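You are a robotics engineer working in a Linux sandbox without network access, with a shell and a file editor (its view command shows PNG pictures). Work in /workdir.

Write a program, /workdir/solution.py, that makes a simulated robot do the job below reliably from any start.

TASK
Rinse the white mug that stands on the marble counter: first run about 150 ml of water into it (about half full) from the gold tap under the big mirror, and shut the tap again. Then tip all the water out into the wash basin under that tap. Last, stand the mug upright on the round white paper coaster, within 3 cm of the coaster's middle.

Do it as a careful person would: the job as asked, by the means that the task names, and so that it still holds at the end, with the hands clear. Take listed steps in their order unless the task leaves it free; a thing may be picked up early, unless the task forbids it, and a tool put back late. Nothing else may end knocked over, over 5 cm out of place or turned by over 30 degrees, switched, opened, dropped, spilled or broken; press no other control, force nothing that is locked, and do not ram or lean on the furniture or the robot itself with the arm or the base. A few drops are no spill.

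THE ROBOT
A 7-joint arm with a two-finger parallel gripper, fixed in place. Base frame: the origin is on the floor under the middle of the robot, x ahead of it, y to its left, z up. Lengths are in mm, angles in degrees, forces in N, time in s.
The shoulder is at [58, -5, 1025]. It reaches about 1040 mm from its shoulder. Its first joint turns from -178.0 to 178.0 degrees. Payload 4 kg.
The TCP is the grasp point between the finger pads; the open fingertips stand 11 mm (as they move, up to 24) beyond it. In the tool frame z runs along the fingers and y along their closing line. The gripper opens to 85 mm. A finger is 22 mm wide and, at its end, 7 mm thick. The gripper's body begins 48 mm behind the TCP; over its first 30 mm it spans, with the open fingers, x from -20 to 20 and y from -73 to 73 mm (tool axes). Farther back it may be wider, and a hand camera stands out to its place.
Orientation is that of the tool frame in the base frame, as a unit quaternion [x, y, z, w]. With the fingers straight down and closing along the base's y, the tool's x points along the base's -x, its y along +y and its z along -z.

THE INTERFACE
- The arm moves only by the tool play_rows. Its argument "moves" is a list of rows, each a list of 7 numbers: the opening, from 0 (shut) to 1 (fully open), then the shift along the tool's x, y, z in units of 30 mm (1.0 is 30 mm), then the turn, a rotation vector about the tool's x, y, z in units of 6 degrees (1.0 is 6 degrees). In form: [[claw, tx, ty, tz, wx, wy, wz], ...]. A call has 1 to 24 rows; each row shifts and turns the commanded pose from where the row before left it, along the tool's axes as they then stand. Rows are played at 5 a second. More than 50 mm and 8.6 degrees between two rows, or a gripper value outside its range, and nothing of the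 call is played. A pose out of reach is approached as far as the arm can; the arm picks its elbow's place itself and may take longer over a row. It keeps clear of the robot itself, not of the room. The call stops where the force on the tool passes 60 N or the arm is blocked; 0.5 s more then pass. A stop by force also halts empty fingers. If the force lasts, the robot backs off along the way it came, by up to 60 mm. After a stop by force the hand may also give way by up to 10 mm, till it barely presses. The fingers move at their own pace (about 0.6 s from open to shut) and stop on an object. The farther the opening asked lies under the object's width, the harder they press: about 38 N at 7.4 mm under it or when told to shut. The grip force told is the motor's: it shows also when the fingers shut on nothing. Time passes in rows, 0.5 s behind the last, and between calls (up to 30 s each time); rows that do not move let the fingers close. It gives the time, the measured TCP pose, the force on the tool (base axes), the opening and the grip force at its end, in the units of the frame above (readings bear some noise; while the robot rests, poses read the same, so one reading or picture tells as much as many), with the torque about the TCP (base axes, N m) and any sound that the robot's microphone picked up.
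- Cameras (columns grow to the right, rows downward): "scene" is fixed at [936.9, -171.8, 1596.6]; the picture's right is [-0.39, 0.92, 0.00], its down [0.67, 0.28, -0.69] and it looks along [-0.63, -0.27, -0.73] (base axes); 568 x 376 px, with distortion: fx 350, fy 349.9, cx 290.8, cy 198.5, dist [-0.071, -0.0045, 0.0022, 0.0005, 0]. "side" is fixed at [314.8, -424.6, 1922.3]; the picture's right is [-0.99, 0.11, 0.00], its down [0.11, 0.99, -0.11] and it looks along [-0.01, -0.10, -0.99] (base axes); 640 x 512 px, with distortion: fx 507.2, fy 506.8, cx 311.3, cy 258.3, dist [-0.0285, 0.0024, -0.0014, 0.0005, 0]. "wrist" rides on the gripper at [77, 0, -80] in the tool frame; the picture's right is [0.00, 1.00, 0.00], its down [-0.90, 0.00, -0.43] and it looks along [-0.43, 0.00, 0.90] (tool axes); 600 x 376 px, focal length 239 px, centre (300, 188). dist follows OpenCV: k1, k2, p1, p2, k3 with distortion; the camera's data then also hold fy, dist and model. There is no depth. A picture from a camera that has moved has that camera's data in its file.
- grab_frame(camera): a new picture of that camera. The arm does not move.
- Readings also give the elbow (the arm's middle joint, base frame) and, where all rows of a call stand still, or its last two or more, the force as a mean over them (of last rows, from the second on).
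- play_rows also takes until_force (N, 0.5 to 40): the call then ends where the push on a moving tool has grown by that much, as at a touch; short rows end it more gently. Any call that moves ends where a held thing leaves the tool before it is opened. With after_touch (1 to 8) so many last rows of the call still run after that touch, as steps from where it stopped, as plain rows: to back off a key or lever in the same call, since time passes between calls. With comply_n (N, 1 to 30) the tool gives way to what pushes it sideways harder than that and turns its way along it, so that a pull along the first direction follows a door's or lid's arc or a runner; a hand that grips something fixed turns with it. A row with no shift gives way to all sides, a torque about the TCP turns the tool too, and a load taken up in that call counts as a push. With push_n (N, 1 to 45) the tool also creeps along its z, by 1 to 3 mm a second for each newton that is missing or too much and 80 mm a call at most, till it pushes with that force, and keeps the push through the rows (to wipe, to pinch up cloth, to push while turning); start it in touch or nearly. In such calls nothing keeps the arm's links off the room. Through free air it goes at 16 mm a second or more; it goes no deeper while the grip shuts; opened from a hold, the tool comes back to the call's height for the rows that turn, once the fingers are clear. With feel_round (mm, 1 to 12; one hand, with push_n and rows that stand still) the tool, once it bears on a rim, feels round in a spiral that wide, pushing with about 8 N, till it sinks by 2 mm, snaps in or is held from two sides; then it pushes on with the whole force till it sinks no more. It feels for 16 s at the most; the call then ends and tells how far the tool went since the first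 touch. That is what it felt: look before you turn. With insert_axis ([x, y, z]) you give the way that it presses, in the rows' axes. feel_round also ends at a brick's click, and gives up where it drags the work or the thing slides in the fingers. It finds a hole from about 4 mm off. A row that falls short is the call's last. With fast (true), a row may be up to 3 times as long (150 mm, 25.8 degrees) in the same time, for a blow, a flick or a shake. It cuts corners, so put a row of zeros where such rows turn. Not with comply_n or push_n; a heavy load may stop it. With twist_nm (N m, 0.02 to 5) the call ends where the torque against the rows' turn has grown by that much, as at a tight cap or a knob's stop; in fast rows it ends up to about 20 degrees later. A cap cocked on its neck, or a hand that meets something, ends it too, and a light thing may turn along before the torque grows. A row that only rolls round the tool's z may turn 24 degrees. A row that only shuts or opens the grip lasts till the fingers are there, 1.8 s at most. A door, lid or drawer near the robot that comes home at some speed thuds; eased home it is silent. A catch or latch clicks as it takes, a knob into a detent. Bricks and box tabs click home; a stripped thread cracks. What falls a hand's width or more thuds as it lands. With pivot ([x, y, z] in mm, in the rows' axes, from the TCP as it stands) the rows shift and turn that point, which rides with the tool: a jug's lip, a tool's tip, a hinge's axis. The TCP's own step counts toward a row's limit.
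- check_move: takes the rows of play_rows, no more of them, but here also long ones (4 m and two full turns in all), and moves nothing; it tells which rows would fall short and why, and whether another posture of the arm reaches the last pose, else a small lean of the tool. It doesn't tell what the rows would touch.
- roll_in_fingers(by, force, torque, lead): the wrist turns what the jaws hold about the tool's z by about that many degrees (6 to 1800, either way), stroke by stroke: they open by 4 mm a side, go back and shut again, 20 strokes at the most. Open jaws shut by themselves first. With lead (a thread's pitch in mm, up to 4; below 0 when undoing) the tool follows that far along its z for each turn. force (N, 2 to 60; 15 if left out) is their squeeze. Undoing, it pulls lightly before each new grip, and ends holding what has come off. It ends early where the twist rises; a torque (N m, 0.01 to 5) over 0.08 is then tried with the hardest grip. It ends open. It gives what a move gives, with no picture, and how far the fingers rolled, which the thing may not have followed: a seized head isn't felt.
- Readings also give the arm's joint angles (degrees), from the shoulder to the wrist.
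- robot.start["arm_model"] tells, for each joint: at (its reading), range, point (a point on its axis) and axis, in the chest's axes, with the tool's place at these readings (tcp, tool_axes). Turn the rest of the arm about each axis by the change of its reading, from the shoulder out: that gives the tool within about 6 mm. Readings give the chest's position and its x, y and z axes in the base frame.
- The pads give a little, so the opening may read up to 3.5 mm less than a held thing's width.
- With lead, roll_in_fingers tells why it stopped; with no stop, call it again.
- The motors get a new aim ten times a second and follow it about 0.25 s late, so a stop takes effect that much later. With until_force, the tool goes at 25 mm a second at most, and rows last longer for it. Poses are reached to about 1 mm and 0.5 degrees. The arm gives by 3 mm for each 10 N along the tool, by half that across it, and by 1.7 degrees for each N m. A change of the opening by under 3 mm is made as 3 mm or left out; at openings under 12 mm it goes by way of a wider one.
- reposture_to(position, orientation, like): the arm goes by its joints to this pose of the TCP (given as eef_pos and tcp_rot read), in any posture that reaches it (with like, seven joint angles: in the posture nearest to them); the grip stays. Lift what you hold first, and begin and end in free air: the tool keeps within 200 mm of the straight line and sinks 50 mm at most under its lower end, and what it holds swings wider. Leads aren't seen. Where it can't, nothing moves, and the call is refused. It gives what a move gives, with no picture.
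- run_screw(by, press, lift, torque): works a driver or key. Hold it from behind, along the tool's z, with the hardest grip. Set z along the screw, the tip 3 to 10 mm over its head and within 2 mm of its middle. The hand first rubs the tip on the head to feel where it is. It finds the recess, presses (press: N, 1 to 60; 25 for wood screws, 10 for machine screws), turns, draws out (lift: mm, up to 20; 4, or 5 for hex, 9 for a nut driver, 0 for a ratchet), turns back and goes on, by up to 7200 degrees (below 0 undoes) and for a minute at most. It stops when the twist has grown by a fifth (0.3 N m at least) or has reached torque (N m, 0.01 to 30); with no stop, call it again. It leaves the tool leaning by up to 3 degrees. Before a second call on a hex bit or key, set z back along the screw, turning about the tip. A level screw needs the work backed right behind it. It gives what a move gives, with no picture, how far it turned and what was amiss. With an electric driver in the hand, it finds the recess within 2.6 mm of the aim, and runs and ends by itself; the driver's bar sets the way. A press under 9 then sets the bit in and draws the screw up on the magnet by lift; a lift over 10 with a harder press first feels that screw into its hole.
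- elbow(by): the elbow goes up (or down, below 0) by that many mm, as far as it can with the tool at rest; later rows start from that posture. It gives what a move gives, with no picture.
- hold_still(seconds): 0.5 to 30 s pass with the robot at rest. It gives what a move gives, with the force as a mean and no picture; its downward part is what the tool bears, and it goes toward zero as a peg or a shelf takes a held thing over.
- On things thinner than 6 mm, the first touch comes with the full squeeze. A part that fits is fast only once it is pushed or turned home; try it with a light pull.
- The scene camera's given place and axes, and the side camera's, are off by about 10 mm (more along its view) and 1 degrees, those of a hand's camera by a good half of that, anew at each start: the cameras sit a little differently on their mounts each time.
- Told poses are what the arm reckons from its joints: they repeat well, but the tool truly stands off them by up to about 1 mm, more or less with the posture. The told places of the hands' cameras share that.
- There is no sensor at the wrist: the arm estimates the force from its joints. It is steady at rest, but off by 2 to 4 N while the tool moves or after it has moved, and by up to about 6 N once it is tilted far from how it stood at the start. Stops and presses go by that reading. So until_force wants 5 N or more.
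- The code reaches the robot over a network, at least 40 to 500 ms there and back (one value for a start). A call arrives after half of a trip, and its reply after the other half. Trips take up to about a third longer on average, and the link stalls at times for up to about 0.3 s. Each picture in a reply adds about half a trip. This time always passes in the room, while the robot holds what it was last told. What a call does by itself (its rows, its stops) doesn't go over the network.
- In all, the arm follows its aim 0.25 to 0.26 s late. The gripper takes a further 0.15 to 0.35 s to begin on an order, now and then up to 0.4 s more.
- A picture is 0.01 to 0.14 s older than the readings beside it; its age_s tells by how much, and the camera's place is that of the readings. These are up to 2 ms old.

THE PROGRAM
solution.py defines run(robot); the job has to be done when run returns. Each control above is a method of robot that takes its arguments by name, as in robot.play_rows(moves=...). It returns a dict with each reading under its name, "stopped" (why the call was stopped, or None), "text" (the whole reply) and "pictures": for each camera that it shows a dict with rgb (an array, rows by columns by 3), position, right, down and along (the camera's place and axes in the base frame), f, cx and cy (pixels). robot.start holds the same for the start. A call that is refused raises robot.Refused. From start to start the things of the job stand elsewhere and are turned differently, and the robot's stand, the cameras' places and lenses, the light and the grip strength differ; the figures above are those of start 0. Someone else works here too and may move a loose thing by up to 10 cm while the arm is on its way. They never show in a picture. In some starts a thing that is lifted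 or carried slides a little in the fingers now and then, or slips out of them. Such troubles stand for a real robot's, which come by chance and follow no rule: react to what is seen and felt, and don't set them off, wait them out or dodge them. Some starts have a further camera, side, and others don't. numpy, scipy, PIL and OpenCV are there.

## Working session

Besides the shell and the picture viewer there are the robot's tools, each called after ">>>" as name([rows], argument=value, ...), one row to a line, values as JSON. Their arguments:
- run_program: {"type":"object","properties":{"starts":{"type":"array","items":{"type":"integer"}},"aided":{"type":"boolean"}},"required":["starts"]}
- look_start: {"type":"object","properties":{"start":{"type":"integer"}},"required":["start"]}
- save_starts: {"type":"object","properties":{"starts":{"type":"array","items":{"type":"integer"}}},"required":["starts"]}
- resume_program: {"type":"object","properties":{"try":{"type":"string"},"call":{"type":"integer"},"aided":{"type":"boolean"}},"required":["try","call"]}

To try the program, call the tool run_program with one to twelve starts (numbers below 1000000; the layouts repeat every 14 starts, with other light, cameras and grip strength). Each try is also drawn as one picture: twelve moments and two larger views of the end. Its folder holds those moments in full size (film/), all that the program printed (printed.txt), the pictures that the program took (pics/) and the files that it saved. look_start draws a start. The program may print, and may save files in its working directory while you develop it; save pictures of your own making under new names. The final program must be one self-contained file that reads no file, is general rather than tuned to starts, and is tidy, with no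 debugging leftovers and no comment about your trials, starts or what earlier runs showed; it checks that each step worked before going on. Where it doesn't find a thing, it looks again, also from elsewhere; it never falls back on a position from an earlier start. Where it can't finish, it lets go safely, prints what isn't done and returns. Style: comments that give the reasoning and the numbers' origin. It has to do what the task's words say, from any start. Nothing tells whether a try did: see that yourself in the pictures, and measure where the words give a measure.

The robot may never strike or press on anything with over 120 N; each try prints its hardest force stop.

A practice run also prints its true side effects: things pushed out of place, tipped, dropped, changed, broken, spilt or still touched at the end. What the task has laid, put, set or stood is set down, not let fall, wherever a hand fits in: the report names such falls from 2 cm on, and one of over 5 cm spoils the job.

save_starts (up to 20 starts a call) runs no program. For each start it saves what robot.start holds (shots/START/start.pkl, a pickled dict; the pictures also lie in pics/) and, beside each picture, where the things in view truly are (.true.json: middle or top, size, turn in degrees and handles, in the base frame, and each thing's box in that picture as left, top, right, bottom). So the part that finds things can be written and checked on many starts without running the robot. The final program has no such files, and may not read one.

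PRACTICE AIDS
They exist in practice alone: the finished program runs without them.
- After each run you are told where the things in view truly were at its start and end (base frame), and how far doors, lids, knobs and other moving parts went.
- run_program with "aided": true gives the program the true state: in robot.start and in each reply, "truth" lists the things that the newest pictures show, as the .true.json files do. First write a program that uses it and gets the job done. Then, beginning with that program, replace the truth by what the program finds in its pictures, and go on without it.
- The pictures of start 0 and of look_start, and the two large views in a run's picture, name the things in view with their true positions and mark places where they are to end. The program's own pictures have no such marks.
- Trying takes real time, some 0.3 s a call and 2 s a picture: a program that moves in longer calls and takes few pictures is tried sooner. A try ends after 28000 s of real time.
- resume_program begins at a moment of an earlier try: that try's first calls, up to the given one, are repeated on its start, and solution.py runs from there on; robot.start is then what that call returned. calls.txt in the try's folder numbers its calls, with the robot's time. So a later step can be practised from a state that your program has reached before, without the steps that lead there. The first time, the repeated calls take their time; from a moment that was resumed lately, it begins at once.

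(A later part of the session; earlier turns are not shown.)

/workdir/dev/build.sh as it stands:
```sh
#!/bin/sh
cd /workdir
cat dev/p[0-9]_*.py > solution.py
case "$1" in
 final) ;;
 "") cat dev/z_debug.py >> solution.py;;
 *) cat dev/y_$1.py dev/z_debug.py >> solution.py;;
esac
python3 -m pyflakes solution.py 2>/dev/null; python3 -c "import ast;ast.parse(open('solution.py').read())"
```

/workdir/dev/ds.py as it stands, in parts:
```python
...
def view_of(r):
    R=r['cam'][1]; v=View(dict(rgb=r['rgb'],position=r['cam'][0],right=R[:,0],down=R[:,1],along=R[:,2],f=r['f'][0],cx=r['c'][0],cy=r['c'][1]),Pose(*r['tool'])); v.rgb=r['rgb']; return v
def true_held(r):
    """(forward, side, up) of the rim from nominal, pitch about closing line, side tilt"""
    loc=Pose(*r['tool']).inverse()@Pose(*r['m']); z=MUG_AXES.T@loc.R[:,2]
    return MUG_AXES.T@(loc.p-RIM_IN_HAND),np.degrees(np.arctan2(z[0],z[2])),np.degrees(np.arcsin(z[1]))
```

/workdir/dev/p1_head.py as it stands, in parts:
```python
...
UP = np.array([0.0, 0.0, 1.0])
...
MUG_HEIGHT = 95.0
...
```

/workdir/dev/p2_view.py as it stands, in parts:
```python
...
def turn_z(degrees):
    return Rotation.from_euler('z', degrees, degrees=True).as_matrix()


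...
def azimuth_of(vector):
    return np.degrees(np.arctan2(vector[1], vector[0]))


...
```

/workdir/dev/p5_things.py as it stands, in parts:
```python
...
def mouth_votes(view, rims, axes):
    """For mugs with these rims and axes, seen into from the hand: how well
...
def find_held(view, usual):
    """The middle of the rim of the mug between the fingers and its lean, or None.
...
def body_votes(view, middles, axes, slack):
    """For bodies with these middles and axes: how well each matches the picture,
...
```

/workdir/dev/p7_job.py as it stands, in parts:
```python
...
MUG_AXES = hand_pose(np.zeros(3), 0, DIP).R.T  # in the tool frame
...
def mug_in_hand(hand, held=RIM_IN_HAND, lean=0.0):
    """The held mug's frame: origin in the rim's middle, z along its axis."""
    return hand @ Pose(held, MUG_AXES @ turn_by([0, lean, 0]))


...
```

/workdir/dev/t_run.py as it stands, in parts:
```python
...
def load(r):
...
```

```bash
cd /workdir && sed -n 380,760p dev/p7_job.py
```

```text
    def lower(self, hand):
        """Bring the hand down to about this pose, until the mug is felt to rest."""
        self.carry(hand.shifted(12 * UP), step=20)
        # The force reading is only good for 5 N, so a light touch counts only at the right height.
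        for force in (6, 6, 10):
            if self.arm.feel(hand.shifted(-8 * UP), force) < 11:
                break
        self.check_held()

    def set_down(self, rim, azimuth):
        """Stand the mug at a place and draw back. Returns a last view into it and the rim's place in that."""
        self.carry(self.holding(rim + CARRY * UP, azimuth))
        self.see_held()
        for _ in range(3):
            self.lower(self.holding(rim, azimuth))
            # If it has turned in the fingers meanwhile, it would topple when let go.
            view, slid = self.see_held()
            if slid < 15:
                break
            self.carry(self.arm.pose.shifted(CARRY * UP))
        else:
            self.lower(self.holding(rim, azimuth))
        seen = view.tool.outer(self.held)
        self.rim = np.array([*self.arm.pose.outer(self.held)[:2], rim[2]])
        self.held, self.handle = None, self.handle + azimuth
        self.let_go()
        return view, seen

    def way_to(self, rim):
        """The hand's stops on the way to a place of the rim on the counter or in the
        basin: low over the counter, down at the basin's end and along its front."""
        here = self.arm.pose.outer(self.held)
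        edge, low = np.array([-190, -140, COUNTER + MUG_HEIGHT + CARRY]), np.array([-110, -140, 820.0])
        over_counter, to_counter = here[0] < edge[0] - 10 and here[2] > COUNTER + 60, rim[2] > COUNTER + 60
        way = []
        if here[0] < GLASSES_X:
            way += [[x, here[1], COUNTER + MUG_HEIGHT + OVER_GLASSES] for x in (here[0], GLASSES_X + 120)]
        if over_counter and not to_counter:
            way += [edge, low]
        elif to_counter and not over_counter and here[2] < edge[2] - 15:
            way += [[*here[:2], max(here[2], low[2])], low, edge]
        if not to_counter and max(here[0], rim[0]) > STREAM[0] + 40:
            way.append([max(here[0], rim[0]), *low[1:]])  # round the stream and the spout
        return [self.holding(np.array(stop, float)) for stop in way]

    def park(self):
        """Stand the mug in the basin, and note the water that shows in it."""
        if self.held is not None:
            self.carry(*self.way_to(PARK), self.holding(PARK + CARRY * UP))
            self.water = find_water(*self.set_down(PARK, ALONG)) or self.water or 0.0

    def bring(self, rim):
        """Carry the mug to a place over the basin, and return a view into it. If it has slid
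        or turned in the fingers, or the elbow stays out, stand it down and take it afresh."""
        for _ in range(3):
            self.take()
            self.carry(*self.way_to(rim), self.holding(rim))
            self.arm.lift_elbow()
            view, slid = self.see_held()
            firm = np.isfinite(slid) and np.linalg.norm(self.held - RIM_IN_HAND) < 11 and abs(self.lean) < 10
            if firm and self.arm.width > MUG_WIDTH - 3.5 and self.arm.elbow_out < 35:
                return view
            self.park()
        raise Trouble('the mug could not be carried in a good grip')

    # ------------------------------------------------------------ a mug that fell or stands awkwardly

    def plan_move(self, mug):
        """The grip and the mug's new place that are least awkward for the whole move."""
        choices = []
        for grip in all_grips():
            hand = mug @ grip
            if hand.R[2, 2] > -0.45:  # flatter fingers bring the wrist down on the counter
                continue
            top, near, _ = way_in(hand)
            there = self.strain([*between(top, near, 4), hand.back(60), hand, hand.shifted(40 * UP)])
            if there > 120:
                continue
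            # A grip that the hand is lined up for is kept, unless another is clearly better.
            there += 60 * (1 + hand.R[2, 2]) - 40 * self.arm.is_at(near, 40, 12)
            points = np.vstack([HAND_POINTS, grip.inner(BODY), grip.inner(HANDLE[::4])])
            for rest, cost in rests():
                goal = rest @ grip
                turn = np.linalg.norm(hand.turn_to(goal))
                # Beyond 170 degrees it is unsure which way round the hand goes.
                if goal.R[2, 2] < -0.45 and turn < 170 and turn + np.linalg.norm(goal.p - hand.p) > 30:
                    _, aside, before, after, above = way_over(hand, goal)
                    over = max(self.strain([aside, *between(before, after, 9), above], points),
                               self.strain([goal, goal.back(110)]))
                    if over < 120:
                        choices.append((there + over + 60 * (1 + goal.R[2, 2]) + turn / 5 + cost, grip, rest))
        return min(choices, key=lambda choice: choice[0])[1:] if choices else None

    def plan_push(self, mug):
        """The hand's stops for the least awkward push of the mug toward the middle of its ground."""
        x, _, z = mug.outer(-MUG_HEIGHT / 2 * UP)
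        goal = np.array([np.clip(x, -80, 80), -125, z] if z < COUNTER else [-420, -190, z])
        best, least = None, np.inf
        for (above, down, end), cost in sorted(strokes(mug, goal), key=lambda stroke: stroke[1]):
            if cost < least:
                top, near, _ = way_in(above)
                strain = self.strain([*between(top, near, 4), above, down, end, end.shifted(60 * UP)], SHUT_POINTS)
                if strain < 120 and strain + cost < least:
                    best, least = (top, near, above, down, end), strain + cost
        if best is None:
            raise Trouble('the hand has no room at the mug')
        return best

    def push_mug(self, mug):
        """Push a mug that no grip can take away from the walls; it has to be found anew then."""
        arm = self.arm
        top, near, above, down, end = self.plan_push(mug)
        self.rim = self.water = None
        self.travel(top)
        arm.grip(0.0)
        try:
            arm.go(near, above)
            arm.feel(down, 6)
            pressed = arm.pose.shifted(-3 * UP)  # on the mug's top, the arm's give makes that 10 N
            arm.play([pressed, pressed.shifted(end.p - down.p)], 10, 4, until_force=20)
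        finally:
            arm.go(at_height(arm.pose, above.p[2]), near)
            arm.grip(1.0)
        raise Trouble('the mug had to be pushed clear')

    def move_mug(self, mug, see):
        """Take the mug, which is given by its frame, and put it down handier in the
        basin. `see` finds the frame anew from where the hand is."""
        arm = self.arm
        for looks in range(4):
            grip, rest = self.plan_move(mug) or self.push_mug(mug)
            top, near, hand = way_in(mug @ grip)
            if looks and arm.is_at(near, 40, 20):
                break
            self.travel(top)
            arm.go(near)
            mug = see(mug)
        else:
            raise Trouble('the pictures of the mug do not agree')
        self.rim = None
        arm.go(near, hand.back(60))
        # The fingertips stand 11 mm beyond the TCP, so they pass the widest part even 4 mm short.
        self.close_on_mug(arm.feel(hand, 8) < 4)
        try:
            self.carry(*way_over(hand, rest @ grip), turn=8)
            self.lower(rest @ grip)
        except Trouble:
            if arm.claw == 0:  # still held: straight down until it rests
                arm.feel(at_height(arm.pose, FLOOR + 30), 10)
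                self.let_go()
            raise
        self.let_go()
        if rest.R[2, 2] > 0.9:
            self.rim = rest.p

    def turn_mug(self):
        """Move the standing mug to where the usual grip can take it."""
        def see(mug):
            self.see_mug()
            return Pose(self.rim, mug.R)

        self.move_mug(Pose(self.rim, turn_z(self.handle)), see)

    def stand_up(self, mug, views, ground):
        """Right the mug that these views show to have fallen."""
        def see(mug):
            views.extend(2 * [self.arm.look()])  # the near view counts double
            mug = find_body(views, square(mug.outer(-MUG_HEIGHT / 2 * UP), 40), ground)
            if mug is None:
                raise Trouble('the mug does not lie where it seemed to')
            return mug.turned(find_handle(views, mug)[0])

        self.water = 0.0
        self.move_mug(mug.turned(find_handle(views, mug)[0]), see)

    # ------------------------------------------------------------ the tap

    def turn_knob(self, angle, twist):
        """Turn the knob to an angle, or until the twist shows its stop, and
        tell whether water then runs."""
        arm = self.arm

        def on_knob(turned):
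            return hand_pose(KNOB, 90 + turned, 50).back(3)

        self.park()
        self.travel(hand_pose(KNOB_VIEW.p, 90 + self.knob, 50))
        arm.claw = 0.8  # 68 mm: enough for the knob, and clear of the spout's foot
        arm.go(on_knob(self.knob).back(150), on_knob(self.knob).back(45))
        if arm.feel(on_knob(self.knob), 10) < 6:
            arm.grip(0.4)
            if 45 < arm.width < 58:
                self.tap_open = True
                for _ in range(3):  # the twist is estimated from the joints, and may end a turn too soon
                    arm.play([on_knob(angle)], 10, 3, twist_nm=twist)
                    self.knob = max(wrap(azimuth_of(arm.pose.R[:, 2]) - 90), 0.0)
                    if abs(self.knob - max(angle, 0)) < 4:
                        break
        arm.grip(0.8)
        arm.go(arm.pose.back(150), Pose(KNOB_VIEW.p, arm.pose.R))
        arm.grip(1.0)
        arm.swing(OPEN_AIR, self.wrist_up)
        arm.go(STREAM_VIEW)
        return stream_contrast(arm.look()) > 0.035  # a stream gives 0.1 or more, the grain 0.01

    def open_tap(self):
        # 20 degrees give about 14 ml/s: ten seconds for the mug, so that the
        # link's delays cost only a few ml.
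        if self.knob < 10 and not self.turn_knob(20, 1.0) and self.knob < 10:
            raise Trouble('the tap did not open')

    def shut_tap(self):
        # Aim 5 degrees past the stop: the arm and the pads give before the twist is felt.
        if self.tap_open and (self.turn_knob(-5, 0.6) or self.knob > 3):
            raise Trouble('the tap still runs')
        self.tap_open = False

    # ------------------------------------------------------------ water in, water out

    def fill(self):
        """Hold the mug in the stream until it has about the ml asked for, and shut the tap."""
        self.search_mug()
        if self.water is None:  # see what the fall has left in it, and get it from under the tap
            self.take()
            self.park()
        if self.water < WATER - 25:
            self.open_tap()
            beside = STREAM - 90 * heading(ALONG) + 822 * UP
            view = self.bring(beside)
            self.water = find_water(view, view.tool.outer(self.held))
            if self.water < WATER - 12:  # the shortest dip into the stream brings 20 ml
                self.water += self.catch_water(beside, WATER - self.water)
            reckoned = self.water
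            self.park()
            # Clock and picture are each good for about 10 ml; if they disagree, the picture counts.
            if abs(self.water - reckoned) < 30:
                self.water = (self.water + reckoned) / 2
            if self.water < WATER - 25:
                raise Trouble('the mug has too little water')
        self.shut_tap()
        if self.water > WATER + 35:
            self.tip_out()
            raise Trouble('the mug had too much water')

    def catch_water(self, beside, wanted):
        """Tilt the mug back, so that the camera over it stays dry, and move it into
        the stream. The weight's growth tells the flow. Returns the ml caught."""
        arm = self.arm
        outside, inside = (self.holding(rim, dip=22) for rim in (beside, beside + 78 * heading(ALONG)))
        self.carry(outside)
        self.carry(inside)
        # The stream meets the mouth 0.8 s before that call ends. It will leave it
        # 0.4 s into the next move, which begins after the link's delay.
        began, delay, flow = arm.reading['t'] - 0.8, 0.3, 14.0
        rates, last = [], None
        while True:
            caught = flow * (arm.reading['t'] + delay + 0.4 - began)
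            left = (wanted - caught) / flow
            if left < (0.5 + delay) / 2:
                break
            seconds, before = 1.0 if left > 2.6 else max(left - delay, 0.5), arm.reading['t']
            arm.rest(seconds)
            self.check_held()
            delay = (delay + arm.reading['t'] - before - seconds) / 2
            now = np.array([*arm.reading['mean force'], arm.reading['t'] - seconds / 2])
            # Water pulls straight down; a change to the side as well comes from the arm's joints.
            if last is not None and np.linalg.norm((now - last)[:2]) < 0.15:
                rates.append((last - now)[2] / 9.81e-3 / (now - last)[3])
            last = now
            if len(rates) >= 3:
                flow = np.median(rates)
                if flow < 3:
                    caught = 0.0
                    break
        arm.play([outside], 30, 6)  # at once, whatever the elbow does
        self.carry(self.holding(beside))
        return caught

    def tip_out(self):
        """Roll the hand over the middle of the basin until the mug leans by 113 degrees.

        Rolling first and lowering the wrist later lets the water run over the rim
        ahead of the finger, and keeps the camera above it.
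        """
        over_basin = np.array([-60.0, -130.0, 850.0])
        self.bring(over_basin)
        for _ in range(3):
            poses = [hand_pose(self.arm.pose.p, ALONG, dip, roll)
                     for dip, roll in ((DIP, 0), (43, 60), (35, 105), (25, 132), (18, 155))]
            self.carry(poses[1], turn=7)
            self.carry(*poses[2:], turn=4)
            self.arm.rest(2.5)  # for the last drops
            self.carry(*poses[-2::-1], turn=8)
            view = self.bring(over_basin)  # only in the usual grip does the camera see the bottom
            self.water = find_water(view, view.tool.outer(self.held))
            if self.water == 0:
                return
        raise Trouble('water is left in the mug')

    def rinse(self):
        self.fill()
        print(f'The mug holds about {self.water:.0f} ml and the tap is shut.')
        self.search_coaster()  # while the hand is free and the mug is off the counter
        self.tip_out()

    # ------------------------------------------------------------ the coaster

    def place(self):
        """Stand the mug on the coaster and see that it is there."""
        self.search_mug()
        self.search_coaster()
        self.take()
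        # The mug hides the counter for 100 mm ahead, so the last look is from 150 mm.
        distance = 200
        for _ in range(6):
            azimuth, _ = self.best_azimuth(self.coaster + MUG_HEIGHT * UP, np.arange(120, 200, 5.0))
            ahead = self.coaster + (MUG_HEIGHT + CARRY) * UP - distance * heading(azimuth)
            ahead[1] = max(ahead[1], FRONT_Y + 45)  # never carry it out over the floor
            self.carry(*self.way_to(ahead), self.holding(ahead, azimuth))
            (view, _), before = self.see_held(), self.coaster
            view = without_mug(view, mug_in_hand(view.tool, self.held, self.lean).turned(self.handle))
            self.coaster = find_coaster(view, square(before, 130))
            if self.coaster is None:
                raise Trouble('the coaster is not where it was')
            moved = np.linalg.norm(self.coaster - before)
            if moved < 7 and distance == 150:
                break
            distance = 150 if moved < 15 else 200
        self.set_down(self.coaster + MUG_HEIGHT * UP, azimuth)

        # From a slant, the coaster's near part shows around the mug's foot.
        for aside in (0, -25):
            self.arm.go(hand_for(self.rim - 170 * heading(azimuth + aside) + 75 * UP, azimuth + aside))
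            view, _ = self.see_mug()
            self.coaster = find_coaster_under(without_mug(view, Pose(self.rim, turn_z(self.handle))), self.rim)
            if self.coaster is not None and np.linalg.norm((self.coaster - self.rim)[:2]) < 15:
                return self.rise()
        raise Trouble('the mug is not in the middle of the coaster')

    # ------------------------------------------------------------ when things go wrong

    def attempt(self, step, goes):
        for go in range(goes):
            try:
                return step()
            except Trouble as trouble:
                if go == goes - 1:
                    raise
                print(f'Trying again, as {trouble}.')

    def leave_safe(self):
        """Stand the mug down, shut the tap and lift the hand, as far as each still works."""
        for step in (self.park, self.shut_tap, self.rise):
            try:
                self.attempt(step, 2)
            except (Trouble, self.robot.Refused) as trouble:
                print(f'Could not leave things safe: {trouble}.')


def run(robot):
    job = Job(robot)
    steps = [('find the washstand', job.find_room, 2), ('rinse the mug', job.rinse, 15),
             ('stand the mug on the coaster', job.place, 12)]
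    for number, (_, step, goes) in enumerate(steps):
        try:
            job.attempt(step, goes)
        except Exception as trouble:  # whatever it is, the tap must not be left running
            print(f'Stopping, as {trouble}. Not done: ' + ', '.join(name for name, _, _ in steps[number:]) + '.')
            if number > 0:
                job.leave_safe()
            return
    print('The mug is rinsed and stands on the coaster.')
```

```bash
cd /workdir && cat dev/ds.py dev/x_held.py | head -150; echo ------; cat dev/y_tilt.py; echo ------; cat dev/y_drop.py; echo -----; cat dev/z_debug.py; echo ----; cat dev/lib.py dev/t_run.py dev/tr.sh
```

```text
from lib import *
def view_of(r):
    R=r['cam'][1]; v=View(dict(rgb=r['rgb'],position=r['cam'][0],right=R[:,0],down=R[:,1],along=R[:,2],f=r['f'][0],cx=r['c'][0],cy=r['c'][1]),Pose(*r['tool'])); v.rgb=r['rgb']; return v
def true_held(r):
    """(forward, side, up) of the rim from nominal, pitch about closing line, side tilt"""
    loc=Pose(*r['tool']).inverse()@Pose(*r['m']); z=MUG_AXES.T@loc.R[:,2]
    return MUG_AXES.T@(loc.p-RIM_IN_HAND),np.degrees(np.arctan2(z[0],z[2])),np.degrees(np.arcsin(z[1]))
def held_votes(view, rims, axes):
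    """How well mugs with these rims and axes match a view into the mouth: (rim, bottom).

    The near part of the rim is in the hand's shadow. The rest is lighter than the
    inside, and at the sides also greyer or lighter than what is behind it.
    """
    def pixels(points):
        return view.project(rims[:, None] + points @ axes.transpose(0, 2, 1))

    inside, rim, outside = (pixels(arc(r, SPAN, -SPAN, 31)) for r in (MOUTH - 2, MOUTH + 1.5, MOUTH + 5))

    def rim_over(image, other):
        return view.sample(image, rim, False) - view.sample(image, other, False)

    lighter = rim_over(view.light, inside) / 0.15
    apart = np.maximum(rim_over(view.light, outside) / 0.15, -rim_over(view.warmth, outside) / 0.08)
    eye = ((view.camera.p - rims)[:, None] @ axes)
    wall = (eye * arc(1, SPAN, -SPAN, 31)).sum(2) > OUTER  # there the outer wall shows behind the rim
    rim_votes = np.nan_to_num(np.clip(np.where(wall, lighter, np.minimum(lighter, apart)), -0.5, 1)).mean(1)

    bottom = ring(-DEPTH * UP, BORE, 24)
    through = bottom + (eye - bottom) * DEPTH / (DEPTH + eye[..., 2:])
    seen = np.linalg.norm(through, axis=2) < MOUTH - 4
    sharp = np.clip(view.sample(view.slope, pixels(bottom), False) / SL, 0, 1) - 0.5
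    return rim_votes, np.nansum(sharp * seen, 1) / 24

import os; SL,WB,KW,SPAN=map(float,os.environ.get('P','0.05 1 0 120').split())
def find_held(view, expected):
    view.slope = np.hypot(*np.gradient(view.light)) - KW * np.hypot(*np.gradient(view.warmth))
    def frames(x):
        return expected.outer(x[:, :3]), expected.R @ turn_by(np.column_stack([x[:, 3:], 0 * x[:, 0]]))
    def votes_for(x):
        a, b = held_votes(view, *frames(x)); return a + WB * b
    x = np.stack(np.meshgrid(np.arange(-24, 21, 2.0), [-2.5, 0, 2.5], np.arange(-44, 9, 2.5), [0], np.arange(-60, 21, 6.0)), -1).reshape(-1, 5)
    random = np.random.default_rng(0)
    for spread, keep in ((1.0, 100), (0.7, 30), (0.5, 10), (0.3, 4)):
        x = x[np.argsort(-votes_for(x))[:keep]]
        count = 4000 // keep
        x = (x[:, None] + np.outer(np.linspace(0, spread, count), [1.2, 1.5, 1.5, 1.5, 3]) * random.normal(size=(keep, count, 5))).reshape(-1, 5)
    x = x[[np.argmax(votes_for(x))]]
    a, b = held_votes(view, *frames(x))
    frame = Pose(*(y[0] for y in frames(x)))
    curves = [(arc(MOUTH, 70, -70, 40), 'step'),
              (arc(OUTER, 120, 80, 20), 'either'), (arc(OUTER, -80, -120, 20), 'either')]
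    shift, share = fit_curves(view, [(frame.outer(points), kind) for points, kind in curves],
                              np.eye(3), (4, 3), masked=False)
    return frame.shifted(shift), a[0], b[0], share
------


# ======== practice harness: pictures of the mug gripped at other dips ========
def run(robot):
    import random
    job=Job(robot); arm=job.arm; job.find_room()
    rnd=random.Random(int(robot.start['eef_pos'][0]*10+robot.start['joint angles'][3]*100))
    def series(dips,counter):
        for dip in dips:
            job.inspect(); az=job.handle+180; rim=job.rim
            depth=rnd.choice((14,20,24,28)); f=rnd.uniform(-3,6)
            hand=hand_pose(rim-depth*UP-(3+f)*heading(az),az,dip)
            arm.go(hand.back(90)); arm.feel(hand,8); arm.grip(0.0)
            up=hand.shifted(60*UP); level=hand_pose(up.p,az,DIP)
            job.carry(up,level); arm.look()
            if counter:
                over=hand_pose([-300,-130,950],ALONG,DIP); mid=hand_pose([-150,-130,930],ALONG,DIP)
                job.carry(mid,over); arm.look(); job.carry(mid,level)
            job.carry(up); job.lower(hand); job.let_go()
    try:
        job.attempt(job.fill,5)
        series([rnd.uniform(30,38),rnd.uniform(52,62),rnd.uniform(65,85)],False)
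        job.tip_out(); job.park()
        series([rnd.uniform(30,38),rnd.uniform(50,58),rnd.uniform(60,72),rnd.uniform(75,90)],True)
    except Trouble as e: print('FAILED',e)
    job.leave_safe()
------

# ======== drop practice ========
def run(robot):
    import random
    job=Job(robot); arm=job.arm; job.find_room()
    rnd=random.Random(int(robot.start['eef_pos'][0]*10+robot.start['joint angles'][3]*100))
    for n in range(3):
        kind=KINDS[(n+rnd.randrange(len(KINDS)))%len(KINDS)] if False else rnd.choice(KINDS)
        print('DROP',kind); _p('DROP',kind)
        try:
            job.attempt(lambda:(job.search_mug(),job.take()),5)
            if kind=='edge':
                rim=np.array([rnd.uniform(-250,-170),rnd.uniform(-170,-110),940.]); job.carry(*job.way_to(rim),job.holding(rim))
            elif kind=='fill':
                beside = STREAM - 90 * heading(ALONG) + 822 * UP; job.bring(beside); job.carry(job.holding(beside,dip=22)); job.carry(job.holding(beside+rnd.choice((40,78))*heading(ALONG),dip=22))
            elif kind=='pour':
                job.bring(np.array([-60.0, -130.0, 850.0]))
                poses=[hand_pose(arm.pose.p, ALONG, dip, roll) for dip, roll in ((DIP, 0), (43, 60), (35, 105), (25, 132), (18, 155))]
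                job.carry(*poses[1:rnd.choice((2,3,4,5))],turn=8)
            arm.grip(1.0); arm.rest(1.0); job.rim=job.held=job.handle=None
            job.attempt(lambda:(job.search_mug(),job.take()),4)
            print('recovered',arm.reading['t'])
        except Trouble as e:
            print('FAILED',e); break
    job.leave_safe()
KINDS=['edge','edge','fill','pour','pour']
-----


# ======== development only ========
import pickle as _pk, traceback as _tb
np.set_printoptions(suppress=True); _LOG=[]; _SEEN={}; _JOB=[None]; _T=[0]
def _fmt(v):
    if isinstance(v,Pose): return '%s az%.0f'%(v.p.round(1),azimuth_of(v.R[:,2] if abs(v.R[2,2])<.999 else v.R[:,0]))
    if isinstance(v,tuple): return ' '.join(_fmt(x) for x in v)
    if isinstance(v,np.ndarray): return str(v.round(1))
    if isinstance(v,(float,np.floating)): return '%.3f'%v
    return '' if isinstance(v,View) else str(v)
_F=open('trace.txt','w')
def _p(*a): print('%.1f'%_T[0],*a,file=_F,flush=True)
def _true(room,tr):
    c,h=room.inner(tr['centre']),room.inner(tr['handles'][0]); yaw=tr['yaw']-azimuth_of(room.R[:,0])
    def RR(x): return Rotation.from_euler('ZYX',x,degrees=True).as_matrix()
    def res(x):
        R=RR(x); return np.r_[R@[53.5,0,7.7]-(h-c),np.degrees(np.arccos(np.clip(R[2,2],-1,1)))-tr['tilt'],wrap(x[0]-yaw)*1.5]
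    R=RR(min((least_squares(res,[yaw,1,r0+1.]) for r0 in (0,60,120,180,-60,-120)),key=lambda f:f.cost).x); return Pose(c+R@[-19,0,47.5],R)
def _cmp(r):
    M=_SEEN.get('m')
    if not M: return ''
    M=_true(_JOB[0].arm.room,M); ang=lambda a,b: np.degrees(np.arccos(np.clip(a@b,-1,1)))
    return 'ERR %s axis %.0f handle %.0f'%((r.outer([0,0,-47.5])-M.outer([0,0,-47.5])).round(1),ang(r.R[:,2],M.R[:,2]),ang(r.R[:,0],M.R[:,0]))
def _wrap(name):
    f=globals()[name]
    def g(*a,**k):
        r=f(*a,**k); _p('  ',name,'#%d'%(len(_LOG)-1),_fmt(r),_cmp(r) if name=='find_body' and r else _cmp(a[1].turned(r[0])) if name=='find_handle' else ''); return r
    globals()[name]=g
for _n in ('rough_room','fit_room','find_mug','find_handle','find_coaster','find_coaster_under','find_body','find_held','find_water','stream_contrast'): _wrap(_n)
def _wrapm(name):
    f=getattr(Job,name)
    def g(self,*a,**k):
        _p('>',name,_fmt(a[:1] if name in('stand_up','move_mug','plan_push') else a[:2]))
        try: r=f(self,*a,**k)
        except Trouble as e: _p('!',name,e); raise
        if name in('see_held','take'): _p('   held-nominal (f,s,u)',(hand_pose(np.zeros(3),0,DIP).R@(self.held-RIM_IN_HAND)).round(1),'lean %.0f'%self.lean,'w',self.arm.width,'slid %.0f'%r[1] if r else '')
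        if name in('catch_water','turn_knob'): _p('<',name,_fmt(r),'knob %.1f'%self.knob); print(name,_fmt(r),'knob %.1f'%self.knob)
        if name=='plan_push': _p('   push down',_fmt(r[3]),'dip %.0f'%-np.degrees(np.arcsin(r[3].R[2,2])),'stroke',(r[4].p-r[3].p).round())
        if name=='plan_move' and r: _p('   plan hand',_fmt(a[0]@r[0]),'dip %.0f'%-np.degrees(np.arcsin((a[0]@r[0]).R[2,2])),'rest z',r[1].R[:,2].round(1),'x',r[1].R[:,0].round(1))
        if name=='fill': print('water',round(self.water))
        return r
    setattr(Job,name,g)
for _n in ('find_room','search_mug','search_coaster','take','set_down','park','turn_knob','fill','catch_water','tip_out','place','see_held','stand_up','plan_move','plan_push','move_mug','turn_mug','inspect'): _wrapm(_n)
class _R:
    def __init__(s,r): s.r=r; s.start=r.start; s.Refused=r.Refused; s.last=r.start
    def __getattr__(s,n):
        def g(**k):
            try: r=getattr(s.r,n)(**k)
            except s.r.Refused as e: _p('REFUSED',n,e); raise
            _T[0]=r.get('t',_T[0]); A=_JOB[0].arm; room=A.room
            if n=='grab_frame':
                _LOG.append(dict(pic=r['pictures'][k['camera']],tag=str(len(_LOG)),cam=k['camera'],p=measured(A.reading).p,R=measured(A.reading).R,truth=r.get('truth'),t=_T[0]))
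                for o in r.get('truth') or []:
                    if o['name']=='mug':
                        _SEEN['m']=o
                        a=o['yaw']-azimuth_of(room.R[:,0]); _p('   TRUE #%d mug'%(len(_LOG)-1),(room.inner(o['centre'])-19*heading(a)+47.5*UP).round(1),'h%.0f tilt'%wrap(a),o['tilt'],*(() if o['tilt']<8 else ('centre',room.inner(o['centre']).round(),'handle',room.inner(o['handles'][0]).round())))
                    if o['name']=='paper coaster' and _SEEN.get('c')!=o['centre']: _SEEN['c']=o['centre']; _p('   TRUE coaster',room.inner(o['centre']).round(1))
                    if o['name']=='basin tap knob' and _SEEN.get('k')!=o['now']: _SEEN['k']=o['now']; _p('   TRUE knob',o['now'])
            else:
                P=room.inverse()@Pose(r['eef_pos'],Rotation.from_quat(r['tcp_rot']).as_matrix())
                _p(n[:5],len(k.get('moves',[])),_fmt(P),'F',r.get('mean force') or r['wrist_force'],'w',r['gripper_width'],r['finger_force'],'q',[round(x) for x in r['joint angles']],r['stopped'] or '',r.get('sound') or r.get('sounds') or '')
                
            return r
        return g
_init=Job.__init__
def _i(self,robot): _JOB[0]=self; _init(self,robot)
Job.__init__=_i
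_run=run
def run(robot):
    try: _run(_R(robot))
    except Exception: _tb.print_exc()
    A=_JOB[0].arm
    _pk.dump(_LOG,open('log.pkl','wb')); _pk.dump((A.room.p,A.room.R,A.mount.p,A.mount.R),open('fit.pkl','wb')); print('t',_T[0])
----
import glob,pickle,json,sys,time
exec(''.join(open(f).read() for f in sorted(glob.glob('/workdir/dev/p[0-9]_*.py'))))
sys.path.insert(0,'/workdir/dev')
from mont import mont
def shot(s):
    d=pickle.load(open(f'/workdir/shots/{s}/start.pkl','rb')); T={}
    for f in glob.glob(f'/workdir/shots/{s}/pics/*.true.json'):
        for o in json.load(open(f))['things']: T[o['name']]=o
    return d,T
def true_room(s):
    b=shot(s%14)[1]['wash basin']; return Pose([*b['centre'][:2],0],turn_z(b['yaw']))
def yaw_of(P): return np.degrees(np.arctan2(P.R[1,0],P.R[0,0]))
from lib import *
def load(r):
    L=pickle.load(open(f'/workdir/runs/{r}/log.pkl','rb')); f=pickle.load(open(f'/workdir/runs/{r}/fit.pkl','rb')); out=[]; room=Pose(f[0],f[1]); I=room.inverse()
    for l in L:
        if l['cam']=='wrist':
            v=View(l['pic'],I@Pose(l['p'],l['R'])); v.camera=I@v.camera@Pose(f[2],f[3])
        else:
            v=View(l['pic']); v.camera=I@v.camera
        v.cam=l['cam']; v.rgb=l['pic']['rgb']; v.truth={o['name']:o for o in (l['truth'] or [])}
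        v.mug=v.coaster=None; v.t=l['t']
        if 'mug' in v.truth:
            m=v.truth['mug']; a=m['yaw']-yaw_of(room); v.mug=room.inner(m['centre'])-19*heading(a)+[0,0,47.5]; v.handle=wrap(a); v.tilt=m['tilt']
        if 'paper coaster' in v.truth: v.coaster=room.inner(v.truth['paper coaster']['centre'])
        out.append(v)
    return room,out
def draw(v,pts,col=(0,0,255),im=None,s=1):
    im=cv2.resize(v.rgb[...,::-1].copy(),None,fx=s,fy=s,interpolation=cv2.INTER_CUBIC) if im is None else im
    for p in (v.project(pts)+.5)*s-.5:
        if abs(p).max()<5000: cv2.circle(im,(int(round(p[0])),int(round(p[1]))),1,col,-1)
    return im
def true_mug(room,tr):
    """Rim frame of the mug from a truth record."""
    c,h=room.inner(tr['centre']),room.inner(tr['handles'][0]); yaw=tr['yaw']-yaw_of(room); best=None
    for r0 in (0,60,120,180,-60,-120):
        def RR(x): return Rotation.from_euler('ZYX',x,degrees=True).as_matrix()
        def res(x):
            R=RR(x); return np.r_[R@[53.5,0,7.7]-(h-c),np.degrees(np.arccos(np.clip(R[2,2],-1,1)))-tr['tilt'],wrap(x[0]-yaw)*1.5]
        f=least_squares(res,[yaw,1,r0+1.])
        if best is None or f.cost<best.cost: best=f
    R=RR(best.x); return Pose(c+R@[-19,0,47.5],R)
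#!/bin/sh
# tr.sh run from to : compact trace
awk -v a=$2 -v b=$3 '$1>=a && $1<=b' runs/$1/trace.txt | sed -E 's/F \[[^]]*\] //; s/ +/ /g; s/\. / /g' | cut -c1-${4:-150}
```

```bash
cd /workdir; ls runs | tail -30; cat dev/mk_held.py
```

```text
021_start39
021_start40
021_start41
021_start42
021_start43
021_start44
021_start45
021_start46
022_start11
022_start31
022_start34
023_start100
023_start101
023_start102
023_start103
023_start104
023_start105
023_start106
023_start107
023_start108
023_start109
023_start110
023_start111
024_start109
025_start0
025_start12
025_start3
025_start5
025_start8
025_start9
from t_run import *
import os
held=[];stand=[]
for d in sorted(glob.glob('/workdir/runs/0[12][0-9]_*')):
    r=os.path.basename(d)
    if r[:3]<'016' or not os.path.exists(d+'/log.pkl'): continue
    room,V=load(r); tr=open(d+'/trace.txt').read()
    for i,v in enumerate(V):
        if v.cam!='wrist' or 'mug' not in v.truth: continue
        m=true_mug(room,v.truth['mug']); loc=v.tool.inverse()@m
        pic=pickle.load(open(d+'/log.pkl','rb'))[i]['pic'] if False else None
        rec=dict(run=r,i=i,rgb=v.rgb,cam=(v.camera.p,v.camera.R),tool=(v.tool.p,v.tool.R),f=v.focal,c=v.centre,m=(m.p,m.R),tilt=v.tilt)
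        if np.linalg.norm(loc.p-RIM_IN_HAND)<48 and abs(loc.p[1])<8 and (loc.R[:,2]@MUG_AXES[:,2])>0.3 and f'find_mug #{i} ' not in tr: held.append(rec)
        elif f'find_mug #{i} [' in tr:
            s=tr.split(f'find_mug #{i} [')[1].split(']')[0]; rec['rim']=np.array(s.split(),float); stand.append(rec)
pickle.dump(held,open('held.pkl','wb')); pickle.dump(stand,open('stand.pkl','wb')); print(len(held),len(stand))
```

```bash
cd /workdir && cat > dev/t_held2.py <<'E'
from ds import *
H=pickle.load(open('/workdir/dev/held.pkl','rb')); print(len(H))
rows=[];t0=time.time()
for r in H:
    v=view_of(r); d,pitch,side=true_held(r)
    f=find_held(v,mug_in_hand(v.tool))
    if f is None: print('NONE',r['run'],r['i'],d.round(),round(pitch),round(side)); continue
    e=MUG_AXES.T@(v.tool.R.T@(f[0]-r['m'][0]))
    rows.append((*e,pitch,f[1]))
    if np.linalg.norm(e)>5 or abs(pitch-f[1])>6: print(r['run'],r['i'],'true',d.round(),round(pitch),round(side),'err',e.round(1),'lean',round(f[1]))
R=np.array(rows); print('time each',(time.time()-t0)/len(H)); print('rim err rms',np.sqrt((R[:,:3]**2).mean(0)).round(2),'mean',R[:,:3].mean(0).round(2))
s=np.abs(R[:,3])<4
print('small',s.sum(),'lean err pct',np.percentile(np.abs(R[s,4]-R[s,3]),[50,90,99,100]).round(1),'lean nonzero',np.mean(R[s,4]!=0))
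print('large',(~s).sum(),np.percentile(np.abs(R[~s,4]-R[~s,3]),[50,90,100]).round(1))
E
cd dev && timeout 550 python3 t_held2.py
```

```text
586
024_start109 50 true [-11.  -2.  -8.] -41 -1 err [1.  2.8 1.3] lean -49
025_start0 48 true [-12.  -3.   2.] -31 -4 err [-0.6  2.7  0.8] lean -37
025_start3 17 true [-10.   6.  -4.] -37 7 err [-0.9 -5.8 -0. ] lean -38
025_start8 35 true [-10.   6.   4.] -36 7 err [-0.5 -6.9  0.2] lean -35
time each 0.5363908802689953
rim err rms [1.34 1.33 1.  ] mean [-1.08 -0.72  0.63]
small 515 lean err pct [0.2 0.9 3.  3.2] lean nonzero 0.011650485436893204
large 71 [0.7 2.1 8.2]
```

```bash
cd /workdir && dev/build.sh && cat > dev/t_stand.py <<'E'
from ds import *
S=pickle.load(open('/workdir/dev/stand.pkl','rb')); print(len(S))
rows=[]
for r in S:
    v=view_of(r); rim=r['rim']
    a,b=body_votes(v,(rim-MUG_HEIGHT/2*UP)[None],UP[None],2.5)
    ra,bo=mouth_votes(v,rim[None],np.eye(3)[None]@turn_z(azimuth_of(v.tool.R[:,2])))
    rows.append((r['tilt'],a[0]/max(b[0],.6),b[0],ra[0],bo[0],rim[2],np.linalg.norm(v.camera.p-rim)))
    if r['tilt']>8: print(r['run'],r['i'],np.round(rows[-1],2))
R=np.array(rows); s=R[:,0]<=8
for z in (775,915):
  k=s&(abs(R[:,5]-z)<5)
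  print(z,k.sum()); print(np.percentile(R[k][:,1:5],[0,1,5,50,95],axis=0).round(2))
E
cd dev && timeout 500 python3 t_stand.py
```

```text
682
024_start109 53 [ 4.1000e+01  1.0500e+00  1.0000e+00  9.2000e-01 -1.0000e-02  7.7500e+02
  2.7369e+02]
024_start109 54 [ 4.1000e+01  1.1000e+00  1.0000e+00  7.5000e-01 -4.0000e-02  7.7500e+02
  2.7153e+02]
024_start109 55 [4.1000e+01 7.8000e-01 1.0000e+00 5.8000e-01 4.0000e-02 7.7500e+02
 2.7062e+02]
024_start109 56 [4.1000e+01 9.8000e-01 1.0000e+00 8.5000e-01 1.0000e-02 7.7500e+02
 2.7216e+02]
024_start109 58 [ 4.100e+01  1.120e+00  1.000e+00  9.300e-01 -3.000e-02  7.750e+02
  2.718e+02]
024_start109 59 [4.1000e+01 8.7000e-01 1.0000e+00 6.2000e-01 4.0000e-02 7.7500e+02
 2.7067e+02]
024_start109 60 [ 4.1000e+01  1.1200e+00  1.0000e+00  6.1000e-01 -8.0000e-02  7.7500e+02
  2.7205e+02]
024_start109 61 [ 4.1000e+01  1.1400e+00  1.0000e+00  9.4000e-01 -2.0000e-02  7.7500e+02
  2.7105e+02]
024_start109 63 [ 4.1000e+01  1.1400e+00  1.0000e+00  9.2000e-01 -2.0000e-02  7.7500e+02
  2.7098e+02]
024_start109 64 [ 4.1000e+01  9.8000e-01  1.0000e+00  7.1000e-01 -2.0000e-02  7.7500e+02
  2.7161e+02]
024_start109 65 [ 4.1000e+01  1.0800e+00  1.0000e+00  5.8000e-01 -2.0000e-02  7.7500e+02
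  2.7139e+02]
024_start109 66 [ 41.     1.12   1.     0.95  -0.   775.   270.71]
024_start109 67 [ 4.1000e+01  8.5000e-01  1.0000e+00  3.2000e-01 -4.0000e-02  7.7500e+02
  1.8816e+02]
024_start109 68 [ 4.1000e+01  1.1000e+00  9.8000e-01  7.4000e-01 -1.3000e-01  7.7500e+02
  1.5214e+02]
024_start109 70 [ 4.1000e+01  1.1100e+00  1.0000e+00  9.3000e-01 -1.0000e-02  7.7500e+02
  2.7123e+02]
024_start109 71 [4.1000e+01 8.7000e-01 1.0000e+00 5.7000e-01 2.0000e-02 7.7500e+02
 2.7051e+02]
024_start109 72 [ 4.1000e+01  1.1100e+00  1.0000e+00  5.9000e-01 -2.0000e-02  7.7500e+02
  2.7202e+02]
024_start109 73 [ 4.1000e+01  1.1300e+00  1.0000e+00  9.6000e-01 -1.0000e-02  7.7500e+02
  2.7072e+02]
024_start109 75 [ 4.1000e+01  1.1400e+00  1.0000e+00  9.1000e-01 -1.0000e-02  7.7500e+02
  2.7089e+02]
024_start109 76 [ 4.1000e+01  8.7000e-01  1.0000e+00  5.7000e-01 -1.0000e-02  7.7500e+02
  2.7035e+02]
024_start109 77 [ 4.1000e+01  8.7000e-01  1.0000e+00  6.1000e-01 -4.0000e-02  7.7500e+02
  2.7201e+02]
024_start109 78 [ 4.1000e+01  1.0800e+00  1.0000e+00  9.6000e-01 -3.0000e-02  7.7500e+02
  2.7189e+02]
775 345
[[ 1.06  0.8   0.81 -0.17]
 [ 1.14  0.83  0.84 -0.15]
 [ 1.17  0.94  0.92 -0.13]
 [ 1.25  1.    0.99 -0.02]
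 [ 1.3   1.    1.    0.22]]
915 315
[[0.   0.   0.   0.  ]
 [0.   0.   0.   0.  ]
 [0.   0.   0.   0.  ]
 [1.15 1.   0.99 0.11]
 [1.25 1.   1.   0.21]]
```

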